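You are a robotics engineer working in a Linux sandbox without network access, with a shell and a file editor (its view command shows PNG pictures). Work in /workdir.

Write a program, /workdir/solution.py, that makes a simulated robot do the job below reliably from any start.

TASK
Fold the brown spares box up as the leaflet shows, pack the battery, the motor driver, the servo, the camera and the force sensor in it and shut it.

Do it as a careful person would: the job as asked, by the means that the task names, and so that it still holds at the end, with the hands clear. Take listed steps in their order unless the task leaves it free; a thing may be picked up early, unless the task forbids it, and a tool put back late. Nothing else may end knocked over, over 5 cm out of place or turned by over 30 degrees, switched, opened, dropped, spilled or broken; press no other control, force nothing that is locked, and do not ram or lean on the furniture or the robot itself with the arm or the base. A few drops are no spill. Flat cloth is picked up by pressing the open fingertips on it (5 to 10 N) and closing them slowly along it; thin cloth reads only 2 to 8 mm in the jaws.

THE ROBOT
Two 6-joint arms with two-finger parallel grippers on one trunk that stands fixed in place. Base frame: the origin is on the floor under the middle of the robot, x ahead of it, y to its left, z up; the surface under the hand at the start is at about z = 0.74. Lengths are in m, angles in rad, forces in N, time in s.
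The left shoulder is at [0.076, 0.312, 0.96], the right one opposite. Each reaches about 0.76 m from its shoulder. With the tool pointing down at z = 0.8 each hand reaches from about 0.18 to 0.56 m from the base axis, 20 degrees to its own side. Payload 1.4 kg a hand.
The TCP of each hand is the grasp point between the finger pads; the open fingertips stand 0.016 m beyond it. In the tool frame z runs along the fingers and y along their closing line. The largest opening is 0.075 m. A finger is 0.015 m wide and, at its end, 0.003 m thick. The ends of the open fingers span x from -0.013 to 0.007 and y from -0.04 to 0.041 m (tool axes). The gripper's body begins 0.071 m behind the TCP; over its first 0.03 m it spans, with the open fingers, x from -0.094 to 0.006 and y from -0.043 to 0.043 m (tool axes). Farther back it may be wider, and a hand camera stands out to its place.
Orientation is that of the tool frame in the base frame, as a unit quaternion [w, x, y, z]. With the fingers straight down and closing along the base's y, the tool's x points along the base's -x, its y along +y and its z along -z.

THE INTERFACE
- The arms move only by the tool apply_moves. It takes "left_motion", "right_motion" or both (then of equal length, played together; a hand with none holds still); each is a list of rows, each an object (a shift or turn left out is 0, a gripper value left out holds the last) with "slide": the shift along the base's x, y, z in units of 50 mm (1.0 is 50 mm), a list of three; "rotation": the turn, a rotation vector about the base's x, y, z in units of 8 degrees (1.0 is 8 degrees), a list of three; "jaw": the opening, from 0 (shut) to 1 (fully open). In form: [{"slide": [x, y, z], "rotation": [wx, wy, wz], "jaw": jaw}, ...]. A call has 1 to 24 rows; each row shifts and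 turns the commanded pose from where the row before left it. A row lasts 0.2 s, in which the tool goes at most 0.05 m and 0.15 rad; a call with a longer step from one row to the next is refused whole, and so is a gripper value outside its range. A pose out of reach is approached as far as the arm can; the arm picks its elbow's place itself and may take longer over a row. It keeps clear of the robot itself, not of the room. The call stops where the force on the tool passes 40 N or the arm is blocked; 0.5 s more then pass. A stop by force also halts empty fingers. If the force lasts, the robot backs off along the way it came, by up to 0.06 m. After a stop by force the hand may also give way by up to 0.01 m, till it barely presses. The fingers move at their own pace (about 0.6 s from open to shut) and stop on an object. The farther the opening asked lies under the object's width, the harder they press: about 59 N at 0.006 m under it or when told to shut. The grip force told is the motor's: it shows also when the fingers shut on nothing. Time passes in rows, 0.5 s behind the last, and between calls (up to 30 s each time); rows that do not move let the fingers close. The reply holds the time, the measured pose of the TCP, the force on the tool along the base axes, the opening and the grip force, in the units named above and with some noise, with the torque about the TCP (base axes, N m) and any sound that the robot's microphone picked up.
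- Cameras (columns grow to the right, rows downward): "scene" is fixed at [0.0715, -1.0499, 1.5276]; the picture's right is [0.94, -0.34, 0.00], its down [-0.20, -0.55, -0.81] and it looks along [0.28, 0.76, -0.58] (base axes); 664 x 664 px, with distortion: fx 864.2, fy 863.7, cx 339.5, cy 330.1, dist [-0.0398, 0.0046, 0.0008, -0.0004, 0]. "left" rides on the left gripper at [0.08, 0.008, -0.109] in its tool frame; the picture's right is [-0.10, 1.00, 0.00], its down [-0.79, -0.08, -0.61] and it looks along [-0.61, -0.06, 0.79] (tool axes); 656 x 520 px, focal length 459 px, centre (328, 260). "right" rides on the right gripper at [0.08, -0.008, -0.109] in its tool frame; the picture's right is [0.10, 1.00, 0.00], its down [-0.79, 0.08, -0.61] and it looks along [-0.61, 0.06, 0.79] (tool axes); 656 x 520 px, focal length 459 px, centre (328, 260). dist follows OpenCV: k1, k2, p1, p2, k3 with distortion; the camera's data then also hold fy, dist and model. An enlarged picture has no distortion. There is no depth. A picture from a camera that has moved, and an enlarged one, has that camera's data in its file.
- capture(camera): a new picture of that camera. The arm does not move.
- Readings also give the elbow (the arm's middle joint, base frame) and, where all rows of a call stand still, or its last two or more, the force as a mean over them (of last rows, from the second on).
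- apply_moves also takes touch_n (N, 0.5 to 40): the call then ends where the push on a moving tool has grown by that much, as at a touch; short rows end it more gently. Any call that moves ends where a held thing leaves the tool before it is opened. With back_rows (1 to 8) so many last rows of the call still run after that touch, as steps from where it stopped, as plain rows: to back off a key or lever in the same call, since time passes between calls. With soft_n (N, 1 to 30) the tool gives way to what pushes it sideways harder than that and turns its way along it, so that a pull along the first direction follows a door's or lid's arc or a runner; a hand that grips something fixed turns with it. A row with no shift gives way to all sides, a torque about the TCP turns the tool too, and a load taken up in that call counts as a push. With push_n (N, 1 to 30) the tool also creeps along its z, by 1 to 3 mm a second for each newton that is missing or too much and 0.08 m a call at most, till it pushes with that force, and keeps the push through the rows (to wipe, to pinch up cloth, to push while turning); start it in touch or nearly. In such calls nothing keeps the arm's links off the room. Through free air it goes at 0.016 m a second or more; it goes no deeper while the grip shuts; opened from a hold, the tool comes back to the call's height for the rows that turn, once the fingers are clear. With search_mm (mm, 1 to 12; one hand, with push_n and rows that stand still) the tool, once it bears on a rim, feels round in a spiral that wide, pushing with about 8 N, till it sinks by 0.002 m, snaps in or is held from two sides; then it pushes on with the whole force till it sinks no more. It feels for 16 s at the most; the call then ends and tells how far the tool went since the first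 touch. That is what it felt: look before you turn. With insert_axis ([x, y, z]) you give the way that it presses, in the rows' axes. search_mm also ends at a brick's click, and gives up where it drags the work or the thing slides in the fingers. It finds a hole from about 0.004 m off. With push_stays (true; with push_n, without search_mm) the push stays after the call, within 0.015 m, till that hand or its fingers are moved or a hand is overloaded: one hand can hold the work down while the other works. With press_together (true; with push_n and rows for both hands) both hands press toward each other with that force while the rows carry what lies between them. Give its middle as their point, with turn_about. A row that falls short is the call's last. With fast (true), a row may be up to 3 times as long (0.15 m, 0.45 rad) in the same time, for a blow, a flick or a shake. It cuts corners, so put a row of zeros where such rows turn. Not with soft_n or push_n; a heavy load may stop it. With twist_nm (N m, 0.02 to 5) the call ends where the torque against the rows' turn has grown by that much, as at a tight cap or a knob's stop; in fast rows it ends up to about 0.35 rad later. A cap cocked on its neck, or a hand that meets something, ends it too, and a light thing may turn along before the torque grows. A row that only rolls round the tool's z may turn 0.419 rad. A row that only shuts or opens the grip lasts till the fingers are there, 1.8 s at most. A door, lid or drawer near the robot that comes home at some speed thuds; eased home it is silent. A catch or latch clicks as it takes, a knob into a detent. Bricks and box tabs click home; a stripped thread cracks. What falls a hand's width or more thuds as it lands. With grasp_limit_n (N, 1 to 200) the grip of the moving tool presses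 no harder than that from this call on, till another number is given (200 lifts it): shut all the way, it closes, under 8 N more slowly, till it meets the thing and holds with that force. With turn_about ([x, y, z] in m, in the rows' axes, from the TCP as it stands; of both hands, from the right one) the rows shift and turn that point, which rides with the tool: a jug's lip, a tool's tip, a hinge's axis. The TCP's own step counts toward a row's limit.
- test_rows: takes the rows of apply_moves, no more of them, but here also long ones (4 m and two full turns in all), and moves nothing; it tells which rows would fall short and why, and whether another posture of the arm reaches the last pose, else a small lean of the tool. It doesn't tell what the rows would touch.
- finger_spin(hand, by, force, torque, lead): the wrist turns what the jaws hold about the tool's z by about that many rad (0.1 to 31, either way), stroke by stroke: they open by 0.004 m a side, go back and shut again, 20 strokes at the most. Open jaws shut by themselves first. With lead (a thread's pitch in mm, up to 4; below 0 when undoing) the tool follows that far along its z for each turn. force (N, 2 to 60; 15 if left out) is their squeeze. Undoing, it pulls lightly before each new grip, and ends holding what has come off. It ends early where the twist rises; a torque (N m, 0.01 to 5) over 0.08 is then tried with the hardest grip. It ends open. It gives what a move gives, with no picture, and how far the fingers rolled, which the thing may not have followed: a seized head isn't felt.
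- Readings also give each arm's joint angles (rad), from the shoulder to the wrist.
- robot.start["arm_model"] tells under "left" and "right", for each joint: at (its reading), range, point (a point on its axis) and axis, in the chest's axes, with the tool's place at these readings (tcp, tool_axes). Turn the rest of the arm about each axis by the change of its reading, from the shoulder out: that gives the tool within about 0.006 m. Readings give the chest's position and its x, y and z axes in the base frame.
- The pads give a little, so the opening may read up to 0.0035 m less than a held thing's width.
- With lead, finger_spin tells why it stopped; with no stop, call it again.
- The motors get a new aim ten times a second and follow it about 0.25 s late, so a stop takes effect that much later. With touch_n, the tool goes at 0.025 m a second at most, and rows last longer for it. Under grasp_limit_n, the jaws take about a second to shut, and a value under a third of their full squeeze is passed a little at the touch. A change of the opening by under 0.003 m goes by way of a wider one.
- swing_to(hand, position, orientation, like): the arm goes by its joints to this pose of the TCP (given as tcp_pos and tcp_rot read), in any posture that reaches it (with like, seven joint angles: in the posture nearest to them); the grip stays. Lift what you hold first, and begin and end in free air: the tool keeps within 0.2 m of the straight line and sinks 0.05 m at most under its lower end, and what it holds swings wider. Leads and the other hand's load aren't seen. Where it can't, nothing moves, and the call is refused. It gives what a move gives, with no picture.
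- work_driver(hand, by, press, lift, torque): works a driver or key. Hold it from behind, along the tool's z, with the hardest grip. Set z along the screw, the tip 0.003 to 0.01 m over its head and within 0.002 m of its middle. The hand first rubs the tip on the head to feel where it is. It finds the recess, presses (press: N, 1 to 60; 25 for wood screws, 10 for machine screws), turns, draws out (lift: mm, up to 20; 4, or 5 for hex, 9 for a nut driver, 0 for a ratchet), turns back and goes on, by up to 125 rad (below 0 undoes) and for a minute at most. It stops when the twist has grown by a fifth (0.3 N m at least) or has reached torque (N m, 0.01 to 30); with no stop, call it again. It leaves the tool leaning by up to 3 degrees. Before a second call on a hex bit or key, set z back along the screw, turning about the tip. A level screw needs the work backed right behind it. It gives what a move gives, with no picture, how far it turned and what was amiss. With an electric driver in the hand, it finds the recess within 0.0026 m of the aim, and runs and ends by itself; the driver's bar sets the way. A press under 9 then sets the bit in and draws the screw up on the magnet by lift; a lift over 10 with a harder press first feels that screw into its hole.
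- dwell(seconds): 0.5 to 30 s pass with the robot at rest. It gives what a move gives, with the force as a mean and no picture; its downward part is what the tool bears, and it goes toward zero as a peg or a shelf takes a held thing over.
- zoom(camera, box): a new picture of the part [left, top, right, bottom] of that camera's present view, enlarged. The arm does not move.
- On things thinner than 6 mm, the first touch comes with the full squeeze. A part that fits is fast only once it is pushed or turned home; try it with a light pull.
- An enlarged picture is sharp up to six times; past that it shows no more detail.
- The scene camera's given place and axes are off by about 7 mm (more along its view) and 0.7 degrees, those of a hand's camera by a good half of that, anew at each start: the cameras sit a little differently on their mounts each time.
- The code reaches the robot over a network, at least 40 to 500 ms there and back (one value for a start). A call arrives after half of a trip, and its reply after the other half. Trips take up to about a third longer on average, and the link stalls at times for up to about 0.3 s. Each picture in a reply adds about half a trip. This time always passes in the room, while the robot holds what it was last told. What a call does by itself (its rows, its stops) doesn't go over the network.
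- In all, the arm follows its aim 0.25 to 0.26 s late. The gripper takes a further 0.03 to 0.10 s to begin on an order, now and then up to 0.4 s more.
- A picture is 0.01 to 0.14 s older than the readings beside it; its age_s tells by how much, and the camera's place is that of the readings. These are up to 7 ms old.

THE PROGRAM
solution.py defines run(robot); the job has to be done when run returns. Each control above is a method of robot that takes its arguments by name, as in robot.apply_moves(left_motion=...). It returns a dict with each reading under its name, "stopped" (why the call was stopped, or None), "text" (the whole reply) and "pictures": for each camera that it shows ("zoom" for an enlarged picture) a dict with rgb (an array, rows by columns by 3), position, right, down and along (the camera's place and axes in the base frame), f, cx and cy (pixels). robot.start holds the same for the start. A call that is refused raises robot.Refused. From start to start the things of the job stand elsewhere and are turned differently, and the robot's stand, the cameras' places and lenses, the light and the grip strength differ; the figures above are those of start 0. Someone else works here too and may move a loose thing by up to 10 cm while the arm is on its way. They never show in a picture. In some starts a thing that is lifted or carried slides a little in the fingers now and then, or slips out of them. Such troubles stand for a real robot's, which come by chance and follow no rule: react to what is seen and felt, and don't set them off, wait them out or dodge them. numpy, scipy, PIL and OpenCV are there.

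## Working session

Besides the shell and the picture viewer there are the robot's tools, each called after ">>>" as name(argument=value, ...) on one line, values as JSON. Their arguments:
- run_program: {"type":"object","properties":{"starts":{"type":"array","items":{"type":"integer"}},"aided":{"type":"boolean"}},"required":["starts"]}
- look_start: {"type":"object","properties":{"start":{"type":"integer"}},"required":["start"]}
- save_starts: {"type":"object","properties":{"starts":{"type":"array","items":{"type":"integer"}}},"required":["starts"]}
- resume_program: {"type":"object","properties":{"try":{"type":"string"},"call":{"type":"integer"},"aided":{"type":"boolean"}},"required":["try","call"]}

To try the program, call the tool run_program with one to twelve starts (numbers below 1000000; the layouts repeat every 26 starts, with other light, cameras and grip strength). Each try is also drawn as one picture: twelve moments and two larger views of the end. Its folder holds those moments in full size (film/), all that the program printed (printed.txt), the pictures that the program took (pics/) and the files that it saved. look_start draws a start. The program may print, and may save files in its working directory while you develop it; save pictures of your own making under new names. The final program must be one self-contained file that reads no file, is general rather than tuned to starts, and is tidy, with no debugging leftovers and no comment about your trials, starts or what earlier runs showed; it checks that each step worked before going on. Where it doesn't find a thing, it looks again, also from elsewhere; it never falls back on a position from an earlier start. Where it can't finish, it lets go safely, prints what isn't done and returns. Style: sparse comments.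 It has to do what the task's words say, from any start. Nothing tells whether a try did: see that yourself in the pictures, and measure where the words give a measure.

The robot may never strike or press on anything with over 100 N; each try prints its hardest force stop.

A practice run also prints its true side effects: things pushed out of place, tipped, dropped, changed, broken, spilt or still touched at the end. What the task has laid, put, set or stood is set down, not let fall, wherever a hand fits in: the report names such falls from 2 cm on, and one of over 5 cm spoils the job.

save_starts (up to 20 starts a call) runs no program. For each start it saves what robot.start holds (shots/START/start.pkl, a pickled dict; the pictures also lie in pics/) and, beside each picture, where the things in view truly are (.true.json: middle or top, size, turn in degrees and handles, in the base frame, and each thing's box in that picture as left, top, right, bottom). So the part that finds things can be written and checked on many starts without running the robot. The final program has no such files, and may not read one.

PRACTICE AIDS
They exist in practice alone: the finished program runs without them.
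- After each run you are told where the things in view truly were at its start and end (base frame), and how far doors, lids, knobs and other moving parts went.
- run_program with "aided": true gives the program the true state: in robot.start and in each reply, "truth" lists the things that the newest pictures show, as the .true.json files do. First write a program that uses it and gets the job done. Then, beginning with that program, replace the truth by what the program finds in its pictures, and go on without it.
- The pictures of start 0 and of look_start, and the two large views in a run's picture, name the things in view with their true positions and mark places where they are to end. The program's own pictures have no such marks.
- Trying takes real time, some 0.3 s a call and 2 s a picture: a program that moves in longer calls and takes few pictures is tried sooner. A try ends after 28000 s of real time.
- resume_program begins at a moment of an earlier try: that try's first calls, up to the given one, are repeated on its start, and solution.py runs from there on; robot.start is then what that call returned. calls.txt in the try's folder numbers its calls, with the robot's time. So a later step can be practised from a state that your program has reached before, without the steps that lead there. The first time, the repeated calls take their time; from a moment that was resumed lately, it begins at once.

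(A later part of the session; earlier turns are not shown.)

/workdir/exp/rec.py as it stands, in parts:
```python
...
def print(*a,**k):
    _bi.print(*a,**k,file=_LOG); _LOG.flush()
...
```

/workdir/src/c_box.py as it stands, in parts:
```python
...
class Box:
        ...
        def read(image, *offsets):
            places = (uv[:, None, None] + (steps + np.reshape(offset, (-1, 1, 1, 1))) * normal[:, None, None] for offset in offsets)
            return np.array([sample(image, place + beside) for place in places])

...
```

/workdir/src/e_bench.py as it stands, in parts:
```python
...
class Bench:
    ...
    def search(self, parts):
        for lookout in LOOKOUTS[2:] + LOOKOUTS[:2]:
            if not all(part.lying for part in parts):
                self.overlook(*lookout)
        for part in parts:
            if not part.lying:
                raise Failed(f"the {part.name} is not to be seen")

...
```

```bash
cd /workdir && W=170 ./sl 079_start33 535 704
```

```text
  #398 fit 120/140 box 377,-7,1.4
packed [('battery', array([33.47, 36.09])), ('camera', array([ 51.79, -27.78]))]
#399 t945 l -86,471,49 d -1,0,0 F 0,1,2 w75.2 | box 370,-15,0
pick force sensor left [280.45 460.19] 0.0 {'turned': 0, 'span': 44, 'pitch': 0, 'sway': 0, 'opening': 68}
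#401 t947 l -85,470,1 d -1,-1,-1 F -1,-1,2 w68.1 |
#402 t949 l -85,470,1 d -1,1,-1 F -3,-2,2 w43.2 |
#403 t950 l -85,470,37 d -0,0,-2 F 2,-0,-3 w43.2 |
#406 t963 l -48,-22,77 d -1,1,-2 F 3,-4,-1 w43.2 |
  #407 fit 191/239 box 373,-9,2.0
#408 t967 l -48,-22,5 d -0,-0,1 F -0,0,1 w43.2 |
#409 t969 l -48,-22,77 d -0,0,-2 F -1,2,-2 w53.1 |
#410 t970 l -48,-22,77 d -1,0,-2 F 3,-3,-1 w74.6 |
  #411 fit 162/203 box 372,-12,2.0
packed [('battery', array([37.89, 36.49])), ('motor driver', array([  4.29, -24.19])), ('camera', array([ 58.04, -27.04])), ('force sensor', array([-41.25, -21.13]))]
#412 t976 l -14,279,111 d 0,1,1 F 1,0,1 w0.0 |
#413 t980 r -14,-131,91 d 0,-0,0 F -3,-0,1 w74.9 |
  #414 fit 197/206 box 374,-7,1.4 lid=5~0(-0)
#415 t984 r -14,-91,1 d -1,-2,-1 F -2,-5,14 w0.2 |
   !! 416 ['row 6 (left hand):  passed its limit at 44 N
#416 t986 l -17,228,79 d 0,0,0 F -0,-0,2 w0.0 | box 370,-21,0 flap=34
STOPPED row 6 (left hand):  passed its limit at 44 N
#417 t989 l -17,228,120 d 2,-2,-2 F 0,1,-2 w11.7 r -15,-94,120 d -1,0,-3 F -1,-0,-3 w12.1 | box 371,-12,-1
#418 t990 l -17,228,120 d 2,-2,-2 F 2,1,-2 w11.7 |
#419 t990 r -15,-94,120 d 0,1,-2 F -1,0,-2 w12.1 |
#420 t995 r -111,-37,131 d -1,-1,-2 F -1,-1,1 w75.1 |
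  #421 fit 216/241 box 374,-5,1.0 bw=46~1 lid=1~2(0) flap=36~10(34)
#422 t998 l -14,261,138 d 1,-2,-1 F -3,-2,-0 w0.1 |
#423 t1000 r -14,-131,91 d 0,-1,-1 F -3,-0,1 w75.1 |
  #424 fit 181/191 box 374,-4,0.7 flap=37~4(34)
#425 t1005 r -14,-91,1 d -1,-1,-2 F 2,-7,14 w0.2 |
#426 t1007 l -14,167,67 d 0,-2,5 F -1,4,6 w0.1 | box 371,-17,-1 flap=36 lid=54
#427 t1008 l -14,158,73 d 0,-4,2 F 3,1,-2 w20.0 | lid=28
#428 t1009 l -14,133,83 d 0,-4,1 F 2,1,-1 w45.1 | box 371,-16,-1 bw=57
#429 t1011 l -14,100,81 d 0,-4,3 F 1,1,2 w62.0 | bw=73 lid=36
#430 t1012 l -14,81,77 d 0,-4,4 F -4,2,2 w62.0 | bw=81 lid=40
#431 t1014 l -14,67,68 d 0,-5,5 F -2,2,3 w61.9 | bw=87 lid=44
#432 t1015 l -14,60,57 d -0,-5,12 F 3,9,14 w61.7 | lbe=92 bw=91 lid=49 rbe=92
#433 t1017 l -14,55,45 d -0,-5,11 F 2,4,25 w61.8 | lbe=99 lid=73
#434 t1019 l -14,61,56 d -0,-6,12 F 2,7,18 w61.3 | lid=49 rbe=99
#435 t1021 r -14,-126,131 d 0,-0,-3 F -2,-1,-2 w0.2 | box 371,-17,-1
  #436 fit 150/169 box 378,-7,1.1 bw=71~4(91) lid=71~4(49) flap=106~4(36) rbe=90~0(99) lbe=91~0(99)
STOPPED the lid would not come down
#437 t1026 l -16,64,120 d 1,-2,-1 F 2,-1,-2 w73.5 r -16,-123,133 d 1,0,-0 F 1,-0,1 w12.2 | box 371,-18,-1 lbe=92 bw=74
#438 t1026 l -16,64,120 d 1,-2,-1 F 1,-0,-1 w73.5 |
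#439 t1027 r -16,-123,133 d 1,0,-0 F 0,0,1 w12.2 |
#440 t1031 l -109,42,131 d 0,-3,1 F -3,1,2 w73.6 | box 371,-18,0 flap=47 lid=58
  #441 fit 182/267 box 381,-17,1.8 bw=57~2 lid=39~2(58) flap=36~10(47)
#443 t1039 r -79,-117,105 d -0,0,-1 F -2,-0,-1 w74.7 | box 435,12,-11 lbe=91
  #444 fit 20/285 box 401,-22,-1.7 flap=37~4(37)
#445 t1048 l -14,96,126 d -0,1,1 F -4,2,1 w0.0 | bw=58 lid=42 rbe=91
#446 t1051 r -14,-131,91 d 0,-1,-1 F -3,-1,-0 w74.7 |
  #447 fit 153/210 box 439,19,-10.0 bw=76~2(58) lid=51~3(42) flap=36~10(36)
STOPPED the box has moved
#448 t1054 l -14,96,126 d -0,1,1 F 1,0,1 w11.9 r -14,-131,120 d 1,-1,-3 F 2,1,-1 w74.7 | bw=60
#449 t1055 l -14,96,126 d 1,-0,-0 F -6,0,-1 w11.9 |
#450 t1056 r -14,-131,120 d 1,-0,-2 F 1,0,-2 w74.7 |
#451 t1060 l -75,90,131 d 1,-2,-1 F 0,0,0 w75.1 | box 434,12,-11 bw=70 lid=54
  #452 fit 156/180 box 438,24,-9.2 bw=90~1(70) flap=37~4(36)
#453 t1065 l -14,96,126 d 0,1,0 F -5,-1,-0 w0.1 | bw=58 lid=42
#454 t1066 r -14,-131,91 d -0,-0,1 F 0,0,1 w74.7 |
  #455 fit 151/206 box 437,21,-9.4 bw=79~2(58) lid=48~3(42) flap=36~10(36)
#456 t1071 r -14,-91,1 d -1,-1,-1 F 1,-4,13 w0.0 |
#457 t1073 l -14,96,101 d -0,0,1 F -2,0,1 w0.1 | lid=46
#458 t1074 l -14,74,76 d 1,-4,3 F -1,-0,3 w61.6 | bw=78 lid=58
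#459 t1076 l -14,60,57 d 0,-7,16 F -3,5,15 w60.6 | bw=91 flap=36 lid=69
#460 t1078 l -14,55,45 d 0,-8,13 F 1,2,22 w60.9 | box 434,11,-11 lbe=93 lid=85
#461 t1080 l -14,61,56 d 1,-8,15 F 3,4,15 w60.8 |
#462 t1082 r -14,-126,131 d -1,-0,-2 F 0,-0,-3 w0.0 | lw=93 rbe=93
  #463 fit 135/138 box 441,18,-9.2 bw=86~2(91) lid=92~2(85) flap=39~4(36)
#464 t1085 r -14,-125,24 d 1,0,1 F -4,-3,1 w0.0 |
#465 t1086 l -18,63,56 d 0,-9,15 F 0,3,13 w60.9 r -14,-111,24 d 1,-3,0 F -5,-4,2 w0.0 | box 434,10,-11 flap=38
#466 t1088 l -18,63,56 d 0,-9,16 F 0,4,16 w60.8 r -14,-103,44 d 1,-3,-3 F 0,-2,-2 w0.0 | box 433,10,-11 flap=54 lid=78
#467 t1090 l -18,63,56 d -0,-9,16 F -2,5,16 w60.9 r -14,-86,63 d 1,0,-1 F 4,1,-1 w0.0 | flap=80 lid=67
#468 t1091 l -18,63,56 d -0,-9,16 F 1,5,16 w60.9 r -14,-69,59 d 1,1,-0 F -1,-1,-0 w0.0 | flap=102 lid=66
#469 t1092 l -18,63,56 d -0,-9,17 F 3,6,17 w60.8 r -14,-52,65 d 1,3,1 F 2,-2,-1 w0.0 | flap=124 lid=64
#470 t1096 l -18,63,56 d -1,-9,16 F -0,2,13 w60.9 r -14,-101,131 d -0,-1,-1 F 2,3,1 w0.0 | box 433,9,-11 flap=65 lid=79
#471 t1098 r -14,-71,54 d 0,-1,2 F -0,-0,2 w50.7 | flap=53 lid=84
#472 t1100 l -18,63,56 d -0,-10,15 F -1,2,12 w60.9 r -14,-67,51 d -1,-5,7 F 0,-9,17 w44.8 | lfe=91 lbe=98 rfe=91 flap=56
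#473 t1102 l -18,63,56 d -1,-10,16 F 2,5,16 w60.8 r -14,-54,99 d 0,-2,-3 F -3,-5,-0 w40.0 | lfe=90 wt=79 iw=100 lbe=99 flap=81 lid=72 rbe=99
#474 t1103 l -18,63,56 d -1,-10,16 F 2,3,14 w60.9 r -14,-50,97 d 2,8,1 F 4,2,-1 w30.1 | lbe=95 flap=65 lid=81 rbe=94
#475 t1105 l -18,63,56 d -1,-10,16 F 3,4,14 w60.9 r -14,-54,81 d 2,8,5 F -1,-1,2 w29.0 |
#476 t1106 l -18,63,56 d -1,-10,15 F -2,4,12 w60.9 r -14,-59,63 d 1,9,9 F -0,-0,4 w31.8 | box 432,9,-11 rfe=90 flap=38 lid=86
STOPPED the flap sits on the front wall
#477 t1109 l -18,63,120 d 0,-2,-2 F -1,-1,-2 w73.1 r -14,-59,120 d -1,1,-1 F 0,1,-2 w43.8 | lbe=89 bw=85 flap=54 lid=73
#478 t1110 l -18,63,120 d 1,-2,-1 F -0,-1,-1 w73.1 |
#479 t1110 r -14,-59,120 d -1,1,-1 F 1,0,-2 w43.8 |
#481 t1118 r -76,-89,131 d -0,1,2 F -0,-0,1 w74.8 | box 415,16,-15 flap=66 lid=50
  #482 fit 214/244 box 419,24,-13.4 bw=107~1 lid=71~1(50) flap=92~1(66)
#484 t1129 l -107,-28,168 d 1,3,1 F -4,4,-1 w73.1 | box 413,13,-14 lid=59
  #485 fit 284/340 box 416,21,-11.7 bw=67~1 lid=75~1(59) flap=104~1(65)
shut? 0.0 ['force sensor']
#488 t1144 r 25,13,71 d -1,-1,-1 F -1,-4,1 w74.8 | bw=50 rbe=90
  #489 fit 108/173 box 419,27,-11.8 bw=54~2(50) lid=48~3(51) flap=54~10
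#490 t1149 l -14,112,213 d 2,1,0 F -4,0,0 w0.2 |
#492 t1158 r -14,-131,91 d -1,0,1 F 2,-0,1 w74.8 |
  #493 fit 184/220 box 416,23,-12.0 bw=48~1 lid=54~1(51) flap=54~30(65)
#494 t1163 r -14,-91,1 d -1,-2,-1 F -1,-4,14 w0.0 |
#495 t1165 l -14,118,96 d 1,1,2 F 1,1,0 w0.2 |
#496 t1166 l -14,114,85 d 0,-3,3 F 0,1,0 w19.9 |
#497 t1168 l -14,93,78 d -0,-2,2 F 3,1,0 w45.1 | bw=62 lid=61
#498 t1169 l -14,68,64 d -2,9,13 F 1,26,18 w61.5 | box 412,10,-13 lbe=100 bw=66 lw=90 lid=60
#499 t1170 l -14,66,65 d -1,8,12 F 3,24,16 w61.6 | lbe=107 bw=68 lw=88
#500 t1171 l -14,65,66 d -0,-5,10 F -3,2,7 w61.9 | lbe=92 bw=84 lw=86 lid=58
#501 t1173 l -14,60,57 d 0,-9,15 F -1,4,11 w62.1 | bw=91 lid=73
#502 t1175 l -14,55,45 d -0,-9,13 F -0,2,21 w62.1 | flap=64 lid=82
#503 t1177 l -14,61,56 d 0,-9,14 F -1,2,14 w61.5 |
#504 t1179 r -14,-126,131 d -0,1,-2 F -2,-1,-2 w0.0 | lw=87 rbe=91
  #505 fit 193/195 box 419,21,-11.4 lid=86~1(82) flap=50~3(64) lw=93~0(87)
#506 t1182 r -14,-121,31 d 0,0,1 F -3,-3,0 w0.0 |
#507 t1183 l -17,62,56 d -0,-9,14 F -1,1,14 w61.5 r -14,-107,31 d 2,1,1 F -3,-2,1 w0.0 |
#508 t1185 l -17,62,56 d -0,-9,14 F -0,3,14 w61.5 r -14,-100,48 d 0,0,-1 F 1,0,-1 w0.0 | box 411,10,-13 flap=72 lid=77
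#509 t1186 l -17,62,56 d -0,-9,15 F 3,4,15 w61.5 r -14,-86,63 d 0,2,-0 F 4,2,-1 w0.0 | flap=94 lid=69
#510 t1188 l -17,62,56 d -0,-9,15 F 2,3,14 w61.5 r -14,-69,59 d -0,2,2 F 2,-2,-0 w0.0 | flap=115
#511 t1189 l -17,62,56 d -1,-9,15 F 0,6,15 w61.5 r -14,-52,65 d -1,-2,-1 F 3,-3,0 w0.0 | bw=89 flap=130 lid=70
#512 t1193 l -17,62,56 d -0,-9,15 F -0,2,13 w61.4 r -14,-102,131 d -0,0,-0 F 3,2,0 w0.0 | box 411,9,-13 bw=91 flap=72 lid=72
#513 t1195 r -14,-71,65 d 1,-1,2 F 0,-0,2 w50.8 | flap=68 lid=80
#514 t1197 l -17,62,56 d -1,-10,14 F 1,2,12 w61.5 r -14,-66,62 d -1,-5,2 F 4,-2,10 w44.7 | lfe=91 rfe=91 flap=62 lid=82
#515 t1198 l -17,62,56 d -1,-10,15 F 3,4,14 w61.4 r -14,-54,99 d -1,-4,-2 F -2,-5,-1 w40.1 | lfe=90 wt=77 iw=102 flap=87 lid=73
#516 t1200 l -17,62,56 d -1,-8,15 F 1,6,14 w61.5 r -14,-50,97 d -1,-8,-5 F 4,-3,0 w30.7 | bw=87 flap=104 lid=79
#517 t1202 l -17,62,56 d -1,-7,14 F 4,5,15 w61.5 r -14,-54,81 d -1,-6,-3 F -1,-5,2 w29.3 | lbe=89 rfe=90 flap=107 lid=84
#518 t1203 l -17,62,56 d -1,-8,14 F 1,3,14 w61.5 r -14,-59,63 d -2,-3,-1 F -0,-4,3 w32.6 | box 411,10,-13 flap=104 lid=89
#519 t1204 l -17,62,56 d -1,-9,14 F 2,3,14 w61.3 r -14,-67,65 d -0,-2,-2 F -3,-3,-0 w44.7 | box 411,9,-13 lbe=90 bw=89 flap=93 lid=86
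#520 t1206 r -14,-77,61 d 1,-1,-1 F -2,-2,1 w59.4 |
#521 t1207 r -14,-78,47 d 0,-1,-0 F 0,0,3 w59.4 | flap=90 lid=91
#522 t1209 l -14,112,111 d 1,-2,-1 F 5,0,-1 w62.1 | flap=88
#523 t1211 r -14,-106,141 d -0,0,-1 F 4,2,-0 w74.7 | lbe=90 rbe=90
  #524 fit 183/227 box 418,17,-11.4 bw=88~2(89) lid=74~3(92) flap=91~3(88)
#526 t1220 l -67,21,151 d 2,-1,-1 F 1,-0,-0 w74.8 |
  #527 fit 302/311 box 412,17,-11.2 bw=90~1(89) lid=89~1(92) flap=50~1(88) lw=93~0(88)
#528 t1224 l -107,-23,168 d 1,-1,-1 F 3,-1,-1 w74.8 |
  #529 fit 296/342 box 415,18,-11.1 flap=50~1(88) lw=93~0(88)
shut? 0.0 []
The box is folded, packed and shut.
```

```bash
cd /workdir && cat tools/fits.py | head -30; grep -a -n "bw=" runs/079_start33/log.txt | sed -n 1,14p | cut -c1-200; ./py tools/fits.py 079_start33 4 0.6 414 421 436 441 444 447 452 463 482 485 505 524
```

```text
# fits.py [runprefix|-] [cols] [scale] [calls...]: overlays of the fits of a run
from dev import *
def fitviews(d):
    log=loaddir(d);out=[]
    for f in pickle.load(open(d+'/fits.pkl','rb')):
        p=list(log[f['i']][2]['pictures'].values())
        if p: f['pic']=p[0];out.append(f)
    return out
def restore(f,key='post'):
    v=View(withrgb(f['pic']));v.pose=f['cam' if key=='post' else 'cam0'];v.free=np.unpackbits(f['free'])[:v.free.size].reshape(v.free.shape)>0
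    b=Box(f[key][0]);b.angle,b.doubt=dict(f[key][1]),dict(f[key][2]);return b,v
if __name__=='__main__':
    A=sys.argv[1:]+['-','3','0.7'][len(sys.argv)-1:]
    d=sorted(glob.glob('runs/*' if A[0]=='-' else f'runs/{A[0]}*'))[-1]
    F={f['n']:f for f in fitviews(d)};ims=[]
    for n,f in F.items():
        if A[3:] and str(n) not in A[3:]: continue
        im=overlay(*restore(f),float(A[2]));cv2.putText(im,str(n),(5,25),0,0.8,(255,0,255),2);ims.append(im)
    grid(ims,int(A[1]))
449:#335 t790 l -14,61,234 d 2,3,-0 F -2,9,-12 w2.1 | box 370,-15,1 bw=90 flap=0
453:#340 t805 r -82,-356,200 d -1,-1,2 F 0,0,1 w74.3 | box 370,-15,0 bw=36
455:  #342 fit 273/345 box 374,-6,1.7 cam 0,-0,3,8,17,-0 bw=35~1(36) lid=5~1(-0) flap=36~8(36)
456:  #342 fit 273/345 box 374,-6,1.7 cam 0,-0,3,9,17,-0 bw=35~1(36) lid=5~1(-0) flap=36~8(36)
457:  #342 fit 273/345 box 374,-6,1.7 cam 0,-0,3,9,17,-0 bw=35~1(36) lid=5~1(-0) flap=36~8(36)
568:  #421 fit 216/241 box 374,-5,1.0 cam 0,0,-1,-6,11,-0 bw=46~1 lid=1~2(0) flap=36~10(34)
575:#428 t1009 l -14,133,83 d 0,-4,1 F 2,1,-1 w45.1 | box 371,-16,-1 bw=57
576:#429 t1011 l -14,100,81 d 0,-4,3 F 1,1,2 w62.0 | box 371,-16,-1 bw=73 lid=36
577:#430 t1012 l -14,81,77 d 0,-4,4 F -4,2,2 w62.0 | box 371,-16,-1 bw=81 lid=40
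578:#431 t1014 l -14,67,68 d 0,-5,5 F -2,2,3 w61.9 | box 371,-16,-1 bw=87 lid=44
579:#432 t1015 l -14,60,57 d -0,-5,12 F 3,9,14 w61.7 | box 371,-16,-1 lbe=92 bw=91 lid=49 rbe=92
585:  #436 fit 150/169 box 378,-7,1.1 cam -0,0,1,5,0,-0 bw=71~4(91) lid=71~4(49) flap=106~4(36) rbe=90~0(99) lbe=91~0(99)
587:#437 t1026 l -16,64,120 d 1,-2,-1 F 2,-1,-2 w73.5 r -16,-123,133 d 1,0,-0 F 1,-0,1 w12.2 | box 371,-18,-1 lbe=92 bw=74
593:  #441 fit 182/267 box 381,-17,1.8 cam 0,0,4,-4,-2,-0 bw=57~2 lid=39~2(58) flap=36~10(47)
```

View /workdir/v/a.png

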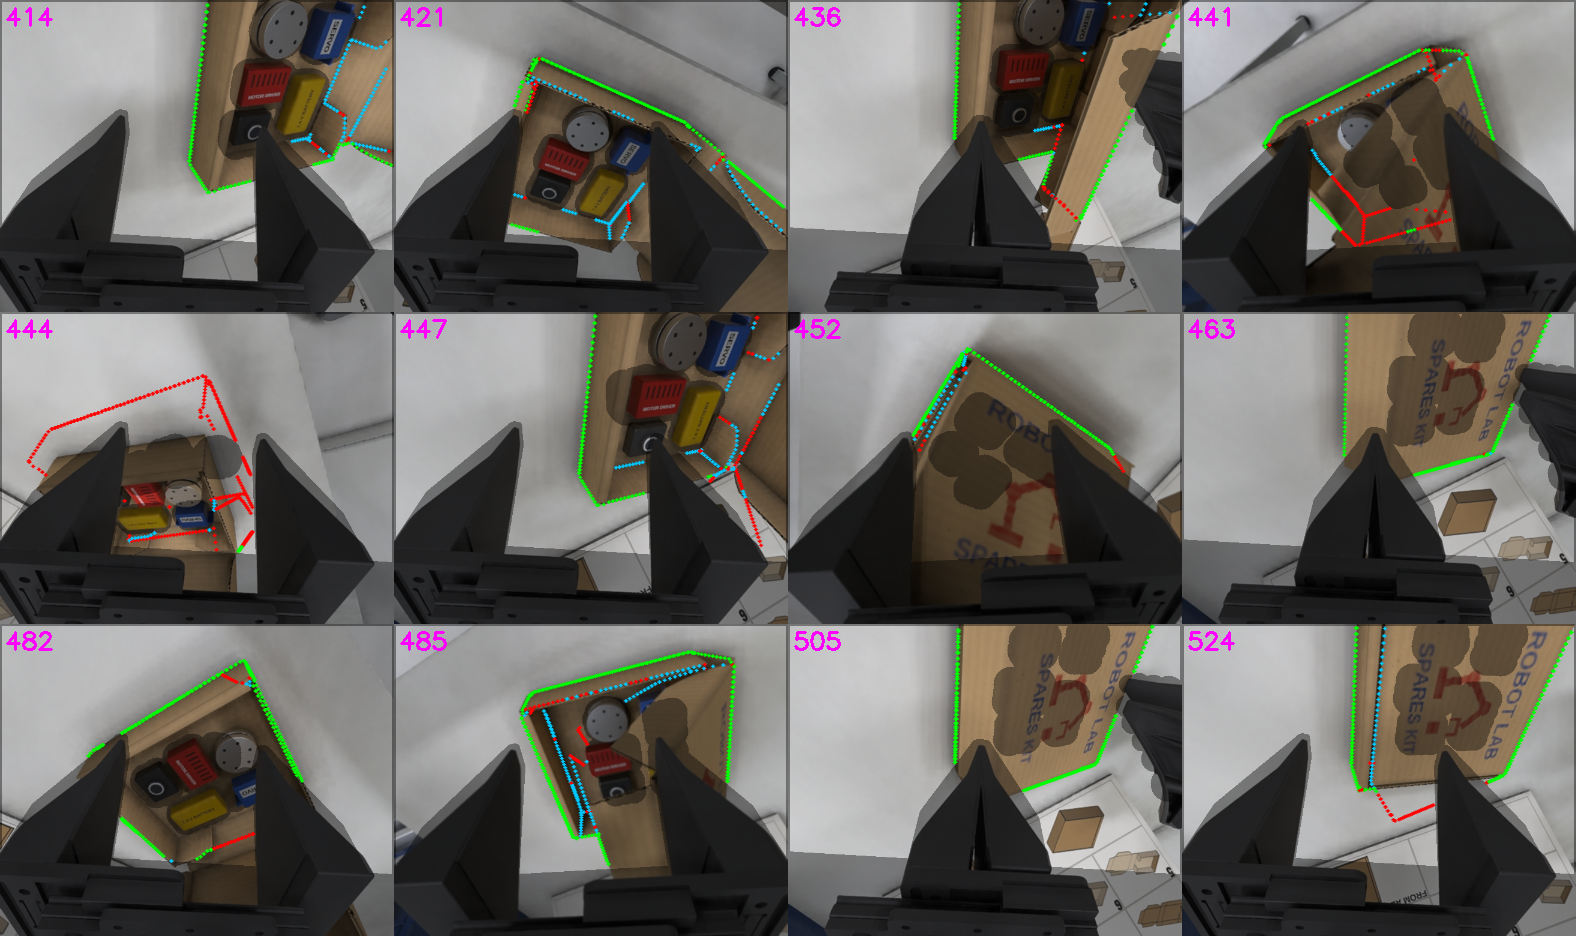

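```bash
cd /workdir && cat qq; ./qq 079_start27 | cut -c1-190 | tail -42
```

```text
#!/bin/bash
# qq RUN : compact Q log
awk '/^#[0-9]+ t/{t=$2} /^Q (pry|sweep)/{printf "\n%s %s", t, substr($0,3)} /^Q (roll|mid|over|press|rest)/{if($2=="roll"||$2=="rest") printf " | %s %s %s", $2,$3,($2=="rest"?$4:""); else printf " | %s%s %s %s %s %s", substr($2,1,1),$3,$4,$7,$9,$10} /^(STOPPED|REACH|Stopped)/{printf "\n%s", substr($0,1,70)} /^hold/{printf " {%s %s}", $4,$7} END{print ""}' runs/$1/log.txt

t138 pry left side left 30 36 0 | roll a=6  | rest 9 a=9
t154 pry left side left 22 36 8 | roll a=53  | rest 21 a=22 {0.034 75}
t222 sweep left side right 22 -4 | m95 a=88 F7,-0 d-2,3 box-5 | o142 a=135 F5,6 d-1,1 box-5 | p1 a=139 F4,8 d-3,-1 box-5 | rest 79 a=75
t263 pry right side left 30 36 0 | roll a=2  | rest 0 a=1
t274 pry right side left 30 36 0 | roll a=42  | rest 13 a=14 {0.032 75}
t300 sweep right side left 13 -4 | m95 a=91 F9,2 d-0,-6 box0 | o142 a=139 F6,10 d0,-4 box0 | p1 a=144 F7,12 d-4,-7 box0 | rest 78 a=78 {0.155 75} {0.140 None} {0.128 75} {0.160 None}
t423 pry inner wall right 30 36 0 | roll a=-0/8/36  | rest 9 a=-0/-1/12
t444 pry inner wall left 22 36 10 | roll a=-0/4/53  | rest 22 a=-0/0/22 {0.060 75}
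t461 sweep front wall right 19 -4 | m95 a=12/15/74 F5,1 d-1,3 box0 | o128 a=5/12/114 F5,1 d-5,2 box0
REACH the hands cannot both reach the blank {0.038 0}
STOPPED the jaws catch the inner wall's edge {0.039 0}
t697 pry right wing left 30 36 0 | roll a=0  | rest -0 a=0
t736 pry right wing left 30 36 1 | roll a=0  | rest 0 a=0
t769 pry right wing left 30 36 1 | roll a=42  | rest 14 a=15 {0.034 75}
t810 sweep right wing left 17 -4 | m95 a=39 F2,-0 d3,-6 box-3 | o170 a=28 F5,14 d15,-2 box-2 | p1 a=28 F4,14 d16,-2 box-2 | rest 94 a=19 {0.037 75}
t900 sweep right wing left 21 -4 | m95 a=37 F4,0 d-0,-6 box-3 | o170 a=29 F8,3 d5,-8 box1 | p1 a=25 F3,13 d9,-3 box1 | rest 94 a=19
STOPPED an arm fell short {0.035 75}
t1002 sweep right wing left 18 -4 | m95 a=38 F7,-1 d-0,-5 box-4 | o170 a=28 F7,6 d6,-7 box0 | p1 a=24 F4,12 d9,-3 box0 | rest 94 a=19 {0.036 75}
t1092 sweep right wing left 20 -4 | m95 a=38 F2,-0 d-1,-5 box-2 | o170 a=26 F6,13 d12,-2 box0 | p1 a=26 F3,14 d13,-2 box0 | rest 94 a=19 {0.036 75}
t1181 sweep right wing left 20 -4 | m95 a=35 F7,-0 d-1,-5 box-1 | o170 a=26 F9,5 d6,-8 box3 | p1 a=21 F3,13 d10,-3 box3 | rest 27 a=19 {0.035 75}
t1252 sweep right wing left 20 -4 | m95 a=36 F7,-1 d-2,-5 box-1 | o170 a=24 F8,3 d9,-6 box2 | p1 a=22 F2,9 d11,-3 box2 | rest 94 a=19
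STOPPED the box has moved
STOPPED the box has moved
t1338 pry left wing left 30 36 0 | roll a=2  | rest 3 a=3
```

```bash
cd /workdir && sed -n 248,270p src/g_fold.py; n=$(grep -a -n "Q sweep right wing" runs/079_start27/log.txt | head -1 | cut -d: -f1); W=170 ./sl 079_start27 $((n-12)) $((n+42))
```

```text
        box, rest = self.box, 0.55 * angle
        rows = (0, -55, 55) if "side" in name else (185, 155) if name == "flap" else (185, 155, 110, 55)
        spots = [(0.1 * abs(y - rows[0]), x, y) for x in (-55, -20, 20, 55) for y in rows]
        sweep = self.sweep(name, self.arms, angle, spots, PANELS[name].width, box.angle[name])
        for ear in NAMES:
            if PANELS[ear].parent == name:
                box.expect(ear, -1, 4)
        if "wing" in name:
            # So far from the hand that pins it, the blank may have turned.
            box.expect(name, 82, 12)
            self.look(sweep.arm)
            sweep.stance.renew()
        risen = "wing" not in name or box.angle[name] > 55
        box.expect(name, rest if risen else 15, 10)
        if risen:
            sweep.over(angle)
            tell(self, sweep.arm, sweep.stance, name, f'over {angle:.0f}')
            sweep.move(angle, newtons).wait(6).go()
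            tell(self, sweep.arm, sweep.stance, name, f'press 1')
            sweep.move(angle - 5, 4), sweep.move(120, 1)
        sweep.arm.to(sweep.at(95, 4 + 36 * cosd(rest))[1], speed=0.049).to(mm(z=20) @ sweep.at(95, 18 + 36 * cosd(rest))[1])
        self.look(sweep.arm.jaw(75).to(sweep.way(angle)[-1][1]), 0.02, 5)
        tell(self, sweep.arm, sweep.stance, name, f'rest {box.angle[name]:.0f}')
#380 t795 l -6,236,93 d -1,-1,-3 F 0,0,-1 w73.4 r 3,-47,93 d 0,1,-1 F 2,1,-1 w74.9 | box 400,0,3
  #381 fit 162/208 box 401,6,4.2
hold right 4 0.034 3 19 75
#383 t803 r -20,55,43 d 0,0,2 F -0,-1,1 w74.9 |
  #384 fit 110/124 box 400,5,4.2
#385 t806 r -20,55,3 d -0,-0,-3 F -1,-5,18 w74.7 |
#386 t806 r -20,55,3 d -1,-1,-4 F 4,1,23 w74.7 |
#387 t810 l 100,256,35 d -2,1,-1 F -6,-0,1 w73.4 |
  #388 fit 78/79 box 398,-1,3.9
Q sweep right wing left 17 -4
Q land a=15 r-5 w73 F-6,1 toe48,30 d-2,-1 box0
#389 t816 l 74,255,31 d 3,7,-6 F 2,3,-0 w24.5 | box 397,1,9 lid=5 rw=39
Q mid 95 a=39 r-3 w24 F2,-0 toe3,24 d3,-6 box-3
  #390 fit 26/56 box 421,20,8.1 lid=0~0(5) rbe=90~10(90) rw=96~2(39) lbe=91~10(90)
#391 t818 l 68,255,30 d 1,10,-8 F 7,3,0 w24.5 | box 397,1,11 lid=3
#392 t819 l 58,255,24 d 4,13,-9 F 9,4,-0 w24.3 | box 398,1,13 lid=-0
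#393 t820 l 50,255,14 d 14,13,-6 F 7,5,5 w24.4 | box 398,2,13 rw=30
#394 t820 l 48,255,9 d 15,14,-2 F 6,4,13 w24.8 | rw=28
#395 t821 l 48,255,9 d 15,14,-2 F 5,5,14 w24.8 |
#396 t822 l 48,255,9 d 15,13,-2 F 5,5,13 w24.8 |
#397 t823 l 48,255,9 d 15,13,-2 F 5,5,14 w24.8 |
Q over 170 a=28 r-1 w25 F5,14 toe-11,5 d15,-2 box-2
#398 t825 l 48,255,9 d 16,13,-2 F 4,6,14 w24.8 |
Q press 1 a=28 r-1 w25 F4,14 toe-10,5 d16,-2 box-2
#399 t828 l 91,255,68 d -1,1,-3 F 1,0,-1 w74.9 | rw=19
  #400 fit 32/68 box 432,9,13.2 rbe=90~10(90) rw=86~10(19) lbe=91~10(90)
Q rest 94 a=19 r-4 w75 F1,-1 toe41,61 d-1,-3 box-2
#402 t838 l -54,158,53 d -1,0,-1 F 1,-1,-0 w74.9 |
  #403 fit 93/231 box 403,8,13.5 rbe=90~3(90) rw=94~10 lbe=80~1(90)
#404 t844 l 29,225,96 d -1,0,1 F -0,-0,1 w74.9 |
  #405 fit 139/167 box 400,5,13.8 rw=51~1(19)
#406 t849 l 104,256,92 d 0,0,0 F -3,0,1 w74.9 |
  #407 fit 201/234 box 399,5,14.0 rw=15~1(19)
#409 t860 l 33,153,67 d -1,-1,2 F -2,1,0 w74.9 |
  #410 fit 82/92 box 399,4,14.0 rw=21~1(19)
#411 t863 r -9,58,43 d 0,0,-4 F 0,0,-1 w75.1 | box 399,2,13
#413 t870 l 45,240,43 d 0,-1,-1 F -2,-0,-1 w74.9 |
  #414 fit 113/121 box 402,5,14.1
```

```bash
cd /workdir && cat > tools/wings.py <<'E'
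import glob,re,sys
for d in sorted(sum([glob.glob(f'runs/{a}_start*') for a in sys.argv[2:]],[])):
    L=open(d+'/log.txt',errors='ignore').read().split('\n')
    for i,l in enumerate(L):
        if l.startswith('Q sweep') and re.search(sys.argv[1],l):
            j=max(k for k in range(i) if L[k].startswith('hold'))
            h=L[j].split();hp=[m for k in range(j,i) for m in re.findall(r' %s (\S+),3 d'%h[1][0],L[k])]
            wp=[m for k in range(j,i) for m in re.findall(r' %s (\S+) d'%l.split()[-3][0],L[k])]
            yaw=lambda k:[m for q in L[:k] for m in re.findall(r'\| box \S+,(-?\d+)',q)][-1]
            e=min([k for k in range(i+1,len(L)) if L[k].startswith(('Q rest','STOPPED'))]+[len(L)-1])
            a=[re.search(r'a=(\S+)',q)[1] for q in L[i:e+1] if q.startswith('Q') and 'a=' in q]
            m=min([k for k in range(i,e) if L[k].startswith('Q mid')]+[e])
            print(d[5:],l[8:],'hold',hp[-1:] ,h[-1],'at',wp[-1],'a',' '.join(a),'yaw',yaw(i),yaw(m),yaw(e),'est',L[e].split()[2] if len(L[e].split())>2 else '')
E
python3 tools/wings.py 'wing|flap' 076 077 078 079
```

```text
078_start0 right wing left 21 -4 hold ['-55,155'] 75 at 96,252,37 a 22 85 94 172 100 yaw 4 5 5 est 99
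078_start0 left wing left 15 -4 hold ['-20,55'] 75 at -103,228,35 a 14 70 88 86 50 yaw 2 0 0 est 52
078_start0 left wing left 52 -4 hold [] None at -91,230,55 a 50 93 172 172 101 yaw 0 -1 -1 est 100
078_start0 flap left 12 -4 hold ['-55,155'] 75 at 51,308,35 a 16 94 116 124 73 yaw -1 -1 -1 est 66
078_start10 right wing left 17 -4 hold ['-20,155'] 75 at 98,258,34 a 18 86 100 172 100 yaw 6 6 7 est 99
078_start10 left wing left 11 -4 hold ['-20,55'] 75 at -98,227,34 a 9 30 30 13 13 yaw 4 -1 -2 est 15
078_start10 left wing left 13 -4 hold [] None at -99,230,34 a 13 70 99 91 67 yaw -2 -3 -3 est 69
078_start10 left wing left 69 -4 hold ['-20,55'] 75 at -83,230,60 a 67 100 172 172 103 yaw -3 -3 -3 est 103
078_start10 flap left 13 -4 hold ['55,155'] 75 at 7,310,34 a 17 95 119 125 71 yaw -3 -3 -3 est 66
078_start3 right wing left 15 -4 hold ['-55,185'] 75 at 92,228,35 a 16 87 169 172 103 yaw 4 4 4 est 101
078_start3 left wing left 37 -4 hold ['-20,55'] 75 at -95,227,47 a 34 88 96 90 66 yaw 3 3 2 est 65
078_start3 left wing left 65 -4 hold [] None at -84,230,60 a 66 100 172 172 103 yaw 2 2 2 est 102
078_start3 flap left 12 -4 hold ['-55,155'] 75 at 49,308,35 a 17 88 111 120 69 yaw 2 2 2 est 66
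078_start4 right wing left 17 -4 hold ['-55,110'] 75 at 95,258,35 a 16 42 46 27 23 yaw 6 12 15 est 22
078_start4 right wing left 25 -4 hold ['-55,110'] 75 at 96,257,41 a 23 69 86 87 49 yaw 8 11 11 est 50
078_start4 right wing left 50 -4 hold ['-55,155'] 75 at 88,255,54 a 49 93 172 172 103 yaw 8 8 8 est 101
078_start4 left wing left 21 -4 hold ['20,55'] 75 at -104,226,38 a 18 84 92 90 70 yaw 0 -1 -1 est 70
078_start4 left wing left 70 -4 hold [] None at -81,230,61 a 70 100 172 172 yaw -1 -1 -1 est 
078_start6 right wing left 17 -4 hold ['-55,185'] 75 at 98,231,35 a 17 87 95 172 102 yaw 4 4 4 est 101
078_start6 left wing left 10 -4 hold ['-20,55'] 75 at -103,227,35 a 8 28 29 10 10 yaw 2 -3 -4 est 11
078_start6 left wing left 11 -4 hold ['20,55'] 75 at -102,224,35 a 10 36 86 79 43 yaw -4 -7 -7 est 48
078_start6 left wing left 48 -4 hold ['20,55'] 75 at -99,226,53 a 43 88 93 91 66 yaw -7 -7 -8 est 67
078_start7 right wing left 12 -4 hold ['-55,155'] 75 at 97,247,34 a 15 88 170 172 102 yaw 2 2 2 est 101
078_start7 left wing left 19 -4 hold ['-20,55'] 75 at -101,228,36 a 19 71 89 86 56 yaw -3 -5 -5 est 59
078_start7 left wing left 59 -4 hold [] None at -88,230,58 a 56 95 167 172 101 yaw -5 -5 -5 est 100
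078_start7 flap left 13 -4 hold ['-55,155'] 75 at 49,306,35 a 16 97 120 123 71 yaw -6 -6 -6 est 66
078_start9 right wing left 16 -4 hold ['-55,155'] 75 at 99,252,34 a 16 86 167 172 103 yaw 3 3 3 est 102
078_start9 left wing left 17 -4 hold ['-55,55'] 75 at -99,227,35 a 15 76 89 86 50 yaw 0 -3 -3 est 53
078_start9 left wing left 53 -4 hold [] None at -91,255,55 a 50 93 172 172 102 yaw -3 -3 -3 est 102
078_start9 flap left 15 -4 hold ['-55,155'] 75 at 50,306,35 a 18 93 120 126 73 yaw -3 -3 -3 est 66
079_start27 right wing left 17 -4 hold ['-20,55'] 75 at 100,256,35 a 15 39 28 28 19 yaw 3 9 13 est 94
079_start27 right wing left 21 -4 hold ['-20,55'] 75 at 101,255,38 a 17 37 29 25 19 yaw 7 14 20 est 94
079_start27 right wing left 18 -4 hold ['-20,55'] 75 at 99,257,36 a 15 38 28 24 19 yaw 4 11 16 est 94
079_start27 right wing left 20 -4 hold ['-20,55'] 75 at 99,257,37 a 18 38 26 26 19 yaw 6 12 17 est 94
079_start27 right wing left 20 -4 hold ['-20,55'] 75 at 99,256,37 a 18 35 26 21 19 yaw 6 13 19 est 27
079_start27 right wing left 20 -4 hold ['-20,55'] 75 at 99,256,38 a 16 36 24 22 19 yaw 6 13 18 est 94
079_start28 right wing left 24 -4 hold ['-20,110'] 0 at 97,229,39 a 27 87 172 172 99 yaw 2 3 3 est 97
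079_start28 left wing left 16 -4 hold ['-20,55'] 75 at -100,229,35 a 16 61 161 162 91 yaw 4 1 1 est 91
079_start28 flap left 13 -4 hold ['-20,155'] 75 at -3,309,36 a 17 96 120 120 66 yaw 1 1 1 est 66
079_start33 right wing left 15 -4 hold ['-55,110'] 0 at 96,224,34 a 16 64 165 170 94 yaw 1 5 5 est 93
079_start33 left wing left 17 -4 hold ['-20,55'] 75 at -100,227,35 a 17 82 167 168 94 yaw 1 0 0 est 93
079_start33 flap left 13 -4 hold ['-55,155'] 75 at 48,306,35 a 16 96 122 126 68 yaw 0 0 0 est 66
```

```bash
cd /workdir && cat src/f_move.py; grep -n "wing" src/c_box.py | head; W=150 ./sl 079_start28 660 702 | tail -22
```

```text
# Moving parts.

class Hold:
    """How the jaws sit on a part: their turn against it, the width between them and the hand's lean."""

    def __init__(self, turned, span, pitch, sway):
        self.turned, self.span, self.pitch, self.sway = turned, span, pitch, sway
        self.opening = min(75, span + 24)

    def frame(self, shut=True, righted=0.0):
        """The hand in the part's frame. Shutting squares the part in the jaws; righting the hand tilts the part."""
        low = 1 + 6 * sind(abs(self.pitch)) + self.opening / 2 * sind(abs(self.sway))
        turned, sway = (90 * round(self.turned / 90), 0) if shut else (self.turned, self.sway)
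        centre = mm(z=8 + 24 * sind(abs(self.pitch) * righted))
        return centre @ rz(turned) @ ry(self.pitch * (1 - righted)) @ rx(sway) @ DOWN @ mm(z=(8 - low) / cosd(self.pitch))


class Mover(Bench):
    def awkwardness(self, arm, pose, above, opening, cloud):
        slack = min(arm.slack(pose), arm.slack(above))
        if slack < 2 or off_block(arm.balls(arm.believed(above), 75), BODY) < 0:
            return np.inf
        return max(0, 8 - slack) + 3000 * max(0, 0.005 - self.clearance(arm, pose, opening, cloud, False))

    def best_release(self, arm, hold, places, cloud):
        best = (np.inf, None, None)
        for (cost, place), righted in itertools.product(places, (0, 0.5, 1) if hold.pitch else (0,)):
            cost, pose = cost + abs(hold.pitch) * righted, place @ hold.frame(righted=righted)
            if cost < best[0]:
                cost += self.awkwardness(arm, pose, mm(z=72) @ pose, hold.span + 6, cloud)
                best = min(best, (cost, pose, place), key=lambda entry: entry[0])
        return best

    def best_grasp(self, part, places):
        cloud, best, releases, part.lying = self.standing(), (np.inf, None, None), {}, False
        holds = sorted((cost + 0.6 * abs(pitch) + 2 * abs(sway), turned, span, pitch, sway) for (cost, turned, span), pitch, sway
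                       in itertools.product(part.grips(), (0, -12, 12, -22, 22, -30, 30, -37, 37, -44, 44), (0, -8, 8, -14, 14)))
        for (cost, *style), arm in itertools.product(holds, self.arms):
            if cost > best[0] - 20:
                break
            hold = Hold(*style)
            pose = part.pose @ hold.frame(shut=False)
            cost += self.awkwardness(arm, pose, pose @ mm(z=-48), hold.opening, cloud)
            cost += min(np.abs(arm.posture(pose @ mm(z=-48)) - arm.posture(arm.goal)).max() / 4, 20)
            if cost < best[0]:
                key = arm, round(hold.turned / 90) % 4, hold.pitch
                if key not in releases:
                    releases[key] = self.best_release(arm, hold, places, cloud)[0]
                best = min(best, (cost + releases[key], arm, hold), key=lambda entry: entry[0])
        part.lying = True
        if best[1] is None:
            raise Failed(f"the {part.name} is out of reach")
        return best[1:]

    def locate(self, part):
        part.lying, tried = False, []
        for above in (110, 150, 150):
            if not part.lying:
                self.glance(self.face(part.pose[:3, 3], above, tried))
        self.search([part])

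    def pick(self, part, places):
        """Looks from just over the part until it lies as planned, and takes it up."""
        seen = False
        for _ in range(6):
            if not part.lying:
                self.locate(part)
            arm, hold = self.best_grasp(part, places)
            grasp = part.pose @ hold.frame(shut=False)
            if seen and np.linalg.norm(gap(arm.goal, grasp @ mm(z=-48)) * (1, 1, 1, 0.06, 0.06, 0.06)) < 0.022:
                break
            view = self.glance(self.travel(arm.jaw(75), grasp @ mm(z=-48), grasp))
            arm.trust(view)
            seen = part.lying = part in view.parts
        else:
            raise Stopped(f"the {part.name} does not lie still")
        print('pick', part.name, arm.name, part.pose[:2, 3] * 1000, heading(part.pose), vars(hold))
        part.lying = False
        arm.jaw(hold.opening).to(grasp @ mm(z=-30), grasp @ mm(z=-7), speed=0.1).to(grasp, speed=0.03, push=(0, 0, -3)).go()
        arm.jaw(0, 1).go(grasp_limit_n=PART_GRIP)
        if arm.width < 14:
            raise Stopped(f"the jaws missed the {part.name}")
        arm.load, arm.hold, hold.span = part, hold, arm.width + 2
        return arm.to(grasp @ mm(z=-36), speed=0.1).go()

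    def passing(self, arm, corner, goal):
        """A free pose at or over a corner of the way, given in the box's frame, turned toward the goal if there is room."""
        cloud, poses = self.box.cloud(), []
        for (wider, higher), model in itertools.product(((1, 0), (1.08, 0), (1.08, 25), (1.08, 60), (1, 100), (1, 150)), (goal, arm.goal)):
            point = apply(self.box.pose, (np.multiply(corner, (wider, wider, 1)) + (0, 0, higher)) / 1000)
            there, then = (atand(y - 0.3 * arm.side, x - 0.06) for x, y, _ in (point, model[:3, 3]))
            poses.append(self.within_reach(arm, frame((rz(there - then) @ model)[:3, :3], point)))
        return max(poses, key=lambda pose: min(0.016, self.clearance(arm, pose, cloud=cloud, other=False), arm.slack(pose) / 100))

    def carry(self, arm, goal):
        """Goes round the far side of the lid, so that the part stays over the bench."""
        to_box, far = inv(self.box.pose), np.sign(self.box.pose[0, 0])
        (x, y, _), (_, goal_y, _) = 1000 * apply(to_box, [arm.goal[:3, 3], goal[:3, 3]])
        if self.box.locked and y > 110 > goal_y:
            corners = [(x, max(y, 335), 40), (150 * far, 335, 40)] if x * far < 120 else []
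            for corner in [*corners, (150 * far, 70, 72)]:
                self.travel(arm, self.passing(arm, corner, goal))
        return self.travel(arm, goal).go()

    def put(self, arm, places, in_box):
        part, before = arm.load, self.box.pose
        arm.load = None
        _, pose, place = self.best_release(arm, arm.hold, places, self.standing())
        arm.load = part
        if pose is None:
            raise Failed(f"there is no place for the {part.name} within reach")
        self.carry(arm, mm(z=72 if in_box else 36) @ pose)
        if in_box:
            self.confirm(arm)
            pose, place = (self.box.pose @ inv(before) @ T for T in (pose, place))
        if arm.width < 12:
            raise Stopped(f"the {part.name} has slipped")
        arm.to(mm(z=55 if in_box else 30) @ pose).to(mm(z=14) @ pose, speed=0.09).to(pose, speed=0.03).go()
        arm.load, part.pose, part.lying = None, place, True
        arm.jaw(arm.width + 10, 1).wait(1).to(pose @ mm(z=-26), mm(z=72) @ pose, speed=0.1).go(grasp_limit_n=200)

    def move(self, part, places, in_box=False):
        arm = next((arm for arm in self.arms if arm.load is part), None) or self.pick(part, places)
        self.put(arm, places, in_box)
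        return arm

    def slots(self, part):
        """Places in the box for a part, with their cost, around its own and clear of those packed."""
        x, y, yaw = part.slot
        places = []
        for turned in (0, 180, 90, 270):
            offers = []
            for right, back in itertools.product(range(-12, 13, 4), repeat=2):
                place = mm(x + right, y + back, 4) @ rz(yaw + turned)
                over = np.abs(1000 * apply(place, part.shape(part.size))[:, :2] - (0, 2)) - (72, 62)
                gaps = [apart(part.balls(self.box.pose @ place), other.balls()) for other in self.parts if other.packed and other is not part]
                cost = 0.6 * np.hypot(right, back) + 4 * max(0, over.max()) + 3000 * max(0, 0.002 - min(gaps, default=1))
                offers.append((cost + abs(sind(turned)) * (part.size[0] - part.size[1]), self.box.pose @ place))
            places += sorted(offers, key=lambda offer: offer[0])[:5]
        return sorted(places, key=lambda offer: offer[0])

    def inside(self, part):
        return part.lying and np.all(np.abs((inv(self.box.pose) @ part.pose)[:2, 3]) < (0.064, 0.054))

    def pack(self, part):
        self.measured()
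        if not part.lying and part not in (self.left.load, self.right.load):
            self.locate(part)
        if not self.inside(part):
            arm = self.move(part, self.slots(part), in_box=True)
            view = self.look(arm.jaw(75, 1))
            print('packed', [(p.name, (inv(self.box.pose) @ p.pose)[:2, 3] * 1000) for p in view.parts])
        part.packed = self.inside(part)


35:            ("wing", "lid", (87.3, 230), 90 - 90 * s,
201:    def search_pose(self, view, spread, swing):
214:        for yaw in np.arange(-int(swing / 1.5), int(swing / 1.5) + 1) * 1.5:
217:            score *= 1 - 0.1 * dot(moves, moves) / spread ** 2 - 0.1 * (yaw / swing) ** 2
238:    def fit(self, view, spread=0.02, swing=6, camera=(0.002, 0.4), reaches=(12, 8, 5, 4, 3, 3)):
241:            self.search_pose(view, spread, swing)
243:        sigma = np.r_[[camera[0]] * 3, np.radians([camera[1]] * 3), spread, spread, np.radians(np.r_[swing, doubts])]
266:    def track(self, view, spread, swing, least):
269:        for reach, turning, doubting in ((spread, swing, False), (max(spread, 0.05), max(swing, 12), False), (0.03, 8, True)):
#481 t1231 r -40,35,5 d 0,0,1 F 4,2,-0 w33.3 |
#482 t1234 r -40,35,77 d 1,-1,-2 F 0,-0,-1 w43.7 |
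#483 t1235 r -40,35,77 d 1,-1,-2 F -0,-1,-2 w74.4 |
  #484 fit 125/178 box 424,-19,0.9
packed [('battery', array([38.24, 37.06])), ('servo', array([-33.44,  35.38]))]
#485 t1241 r 132,-412,50 d -0,-1,0 F 4,-2,0 w74.4 |
pick camera right [ 567.41 -430.24] -80.00000000000003 {'turned': 90, 'span': np.float64(42.0), 'pitch': -12, 'sway': 0, 'opening': np.float64(66.0)}
#487 t1244 r 142,-414,1 d -2,0,-1 F -7,2,5 w65.5 |
#488 t1247 r 142,-414,1 d -2,-0,-0 F 4,-2,5 w41.4 |
#489 t1248 r 135,-415,36 d 1,-0,-3 F 9,-3,-2 w41.4 |
#490 t1252 r 51,-27,78 d 0,1,1 F 3,1,0 w41.4 |
  #491 fit 84/104 box 424,-19,0.8
#492 t1257 r 51,-27,6 d -1,0,2 F -1,-1,3 w41.1 |
#493 t1260 r 51,-27,78 d 0,-0,-3 F -0,-0,-2 w51.5 |
#494 t1262 r 51,-27,78 d 0,-0,-2 F -1,-0,-0 w74.7 |
  #495 fit 100/128 box 424,-19,0.7
packed [('battery', array([34.18, 36.74])), ('camera', array([ 53.5 , -25.83]))]
#496 t1268 l 237,395,43 d -1,-1,1 F -6,-0,1 w75.2 |
#498 t1271 l 143,400,87 d 1,-1,0 F -3,-1,-1 w75.2 |
Stopped, as the force sensor is out of reach. Not done: pack the parts, shut the box.
#500 t1276 l 143,400,120 d 1,1,-1 F 4,0,-0 w75.2 r 51,-27,120 d -0,0,-2 F 1,-0,-2 w74.7 |
#501 t1277 l 143,400,120 d 1,1,-1 F 2,-0,-1 w75.2 |
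```

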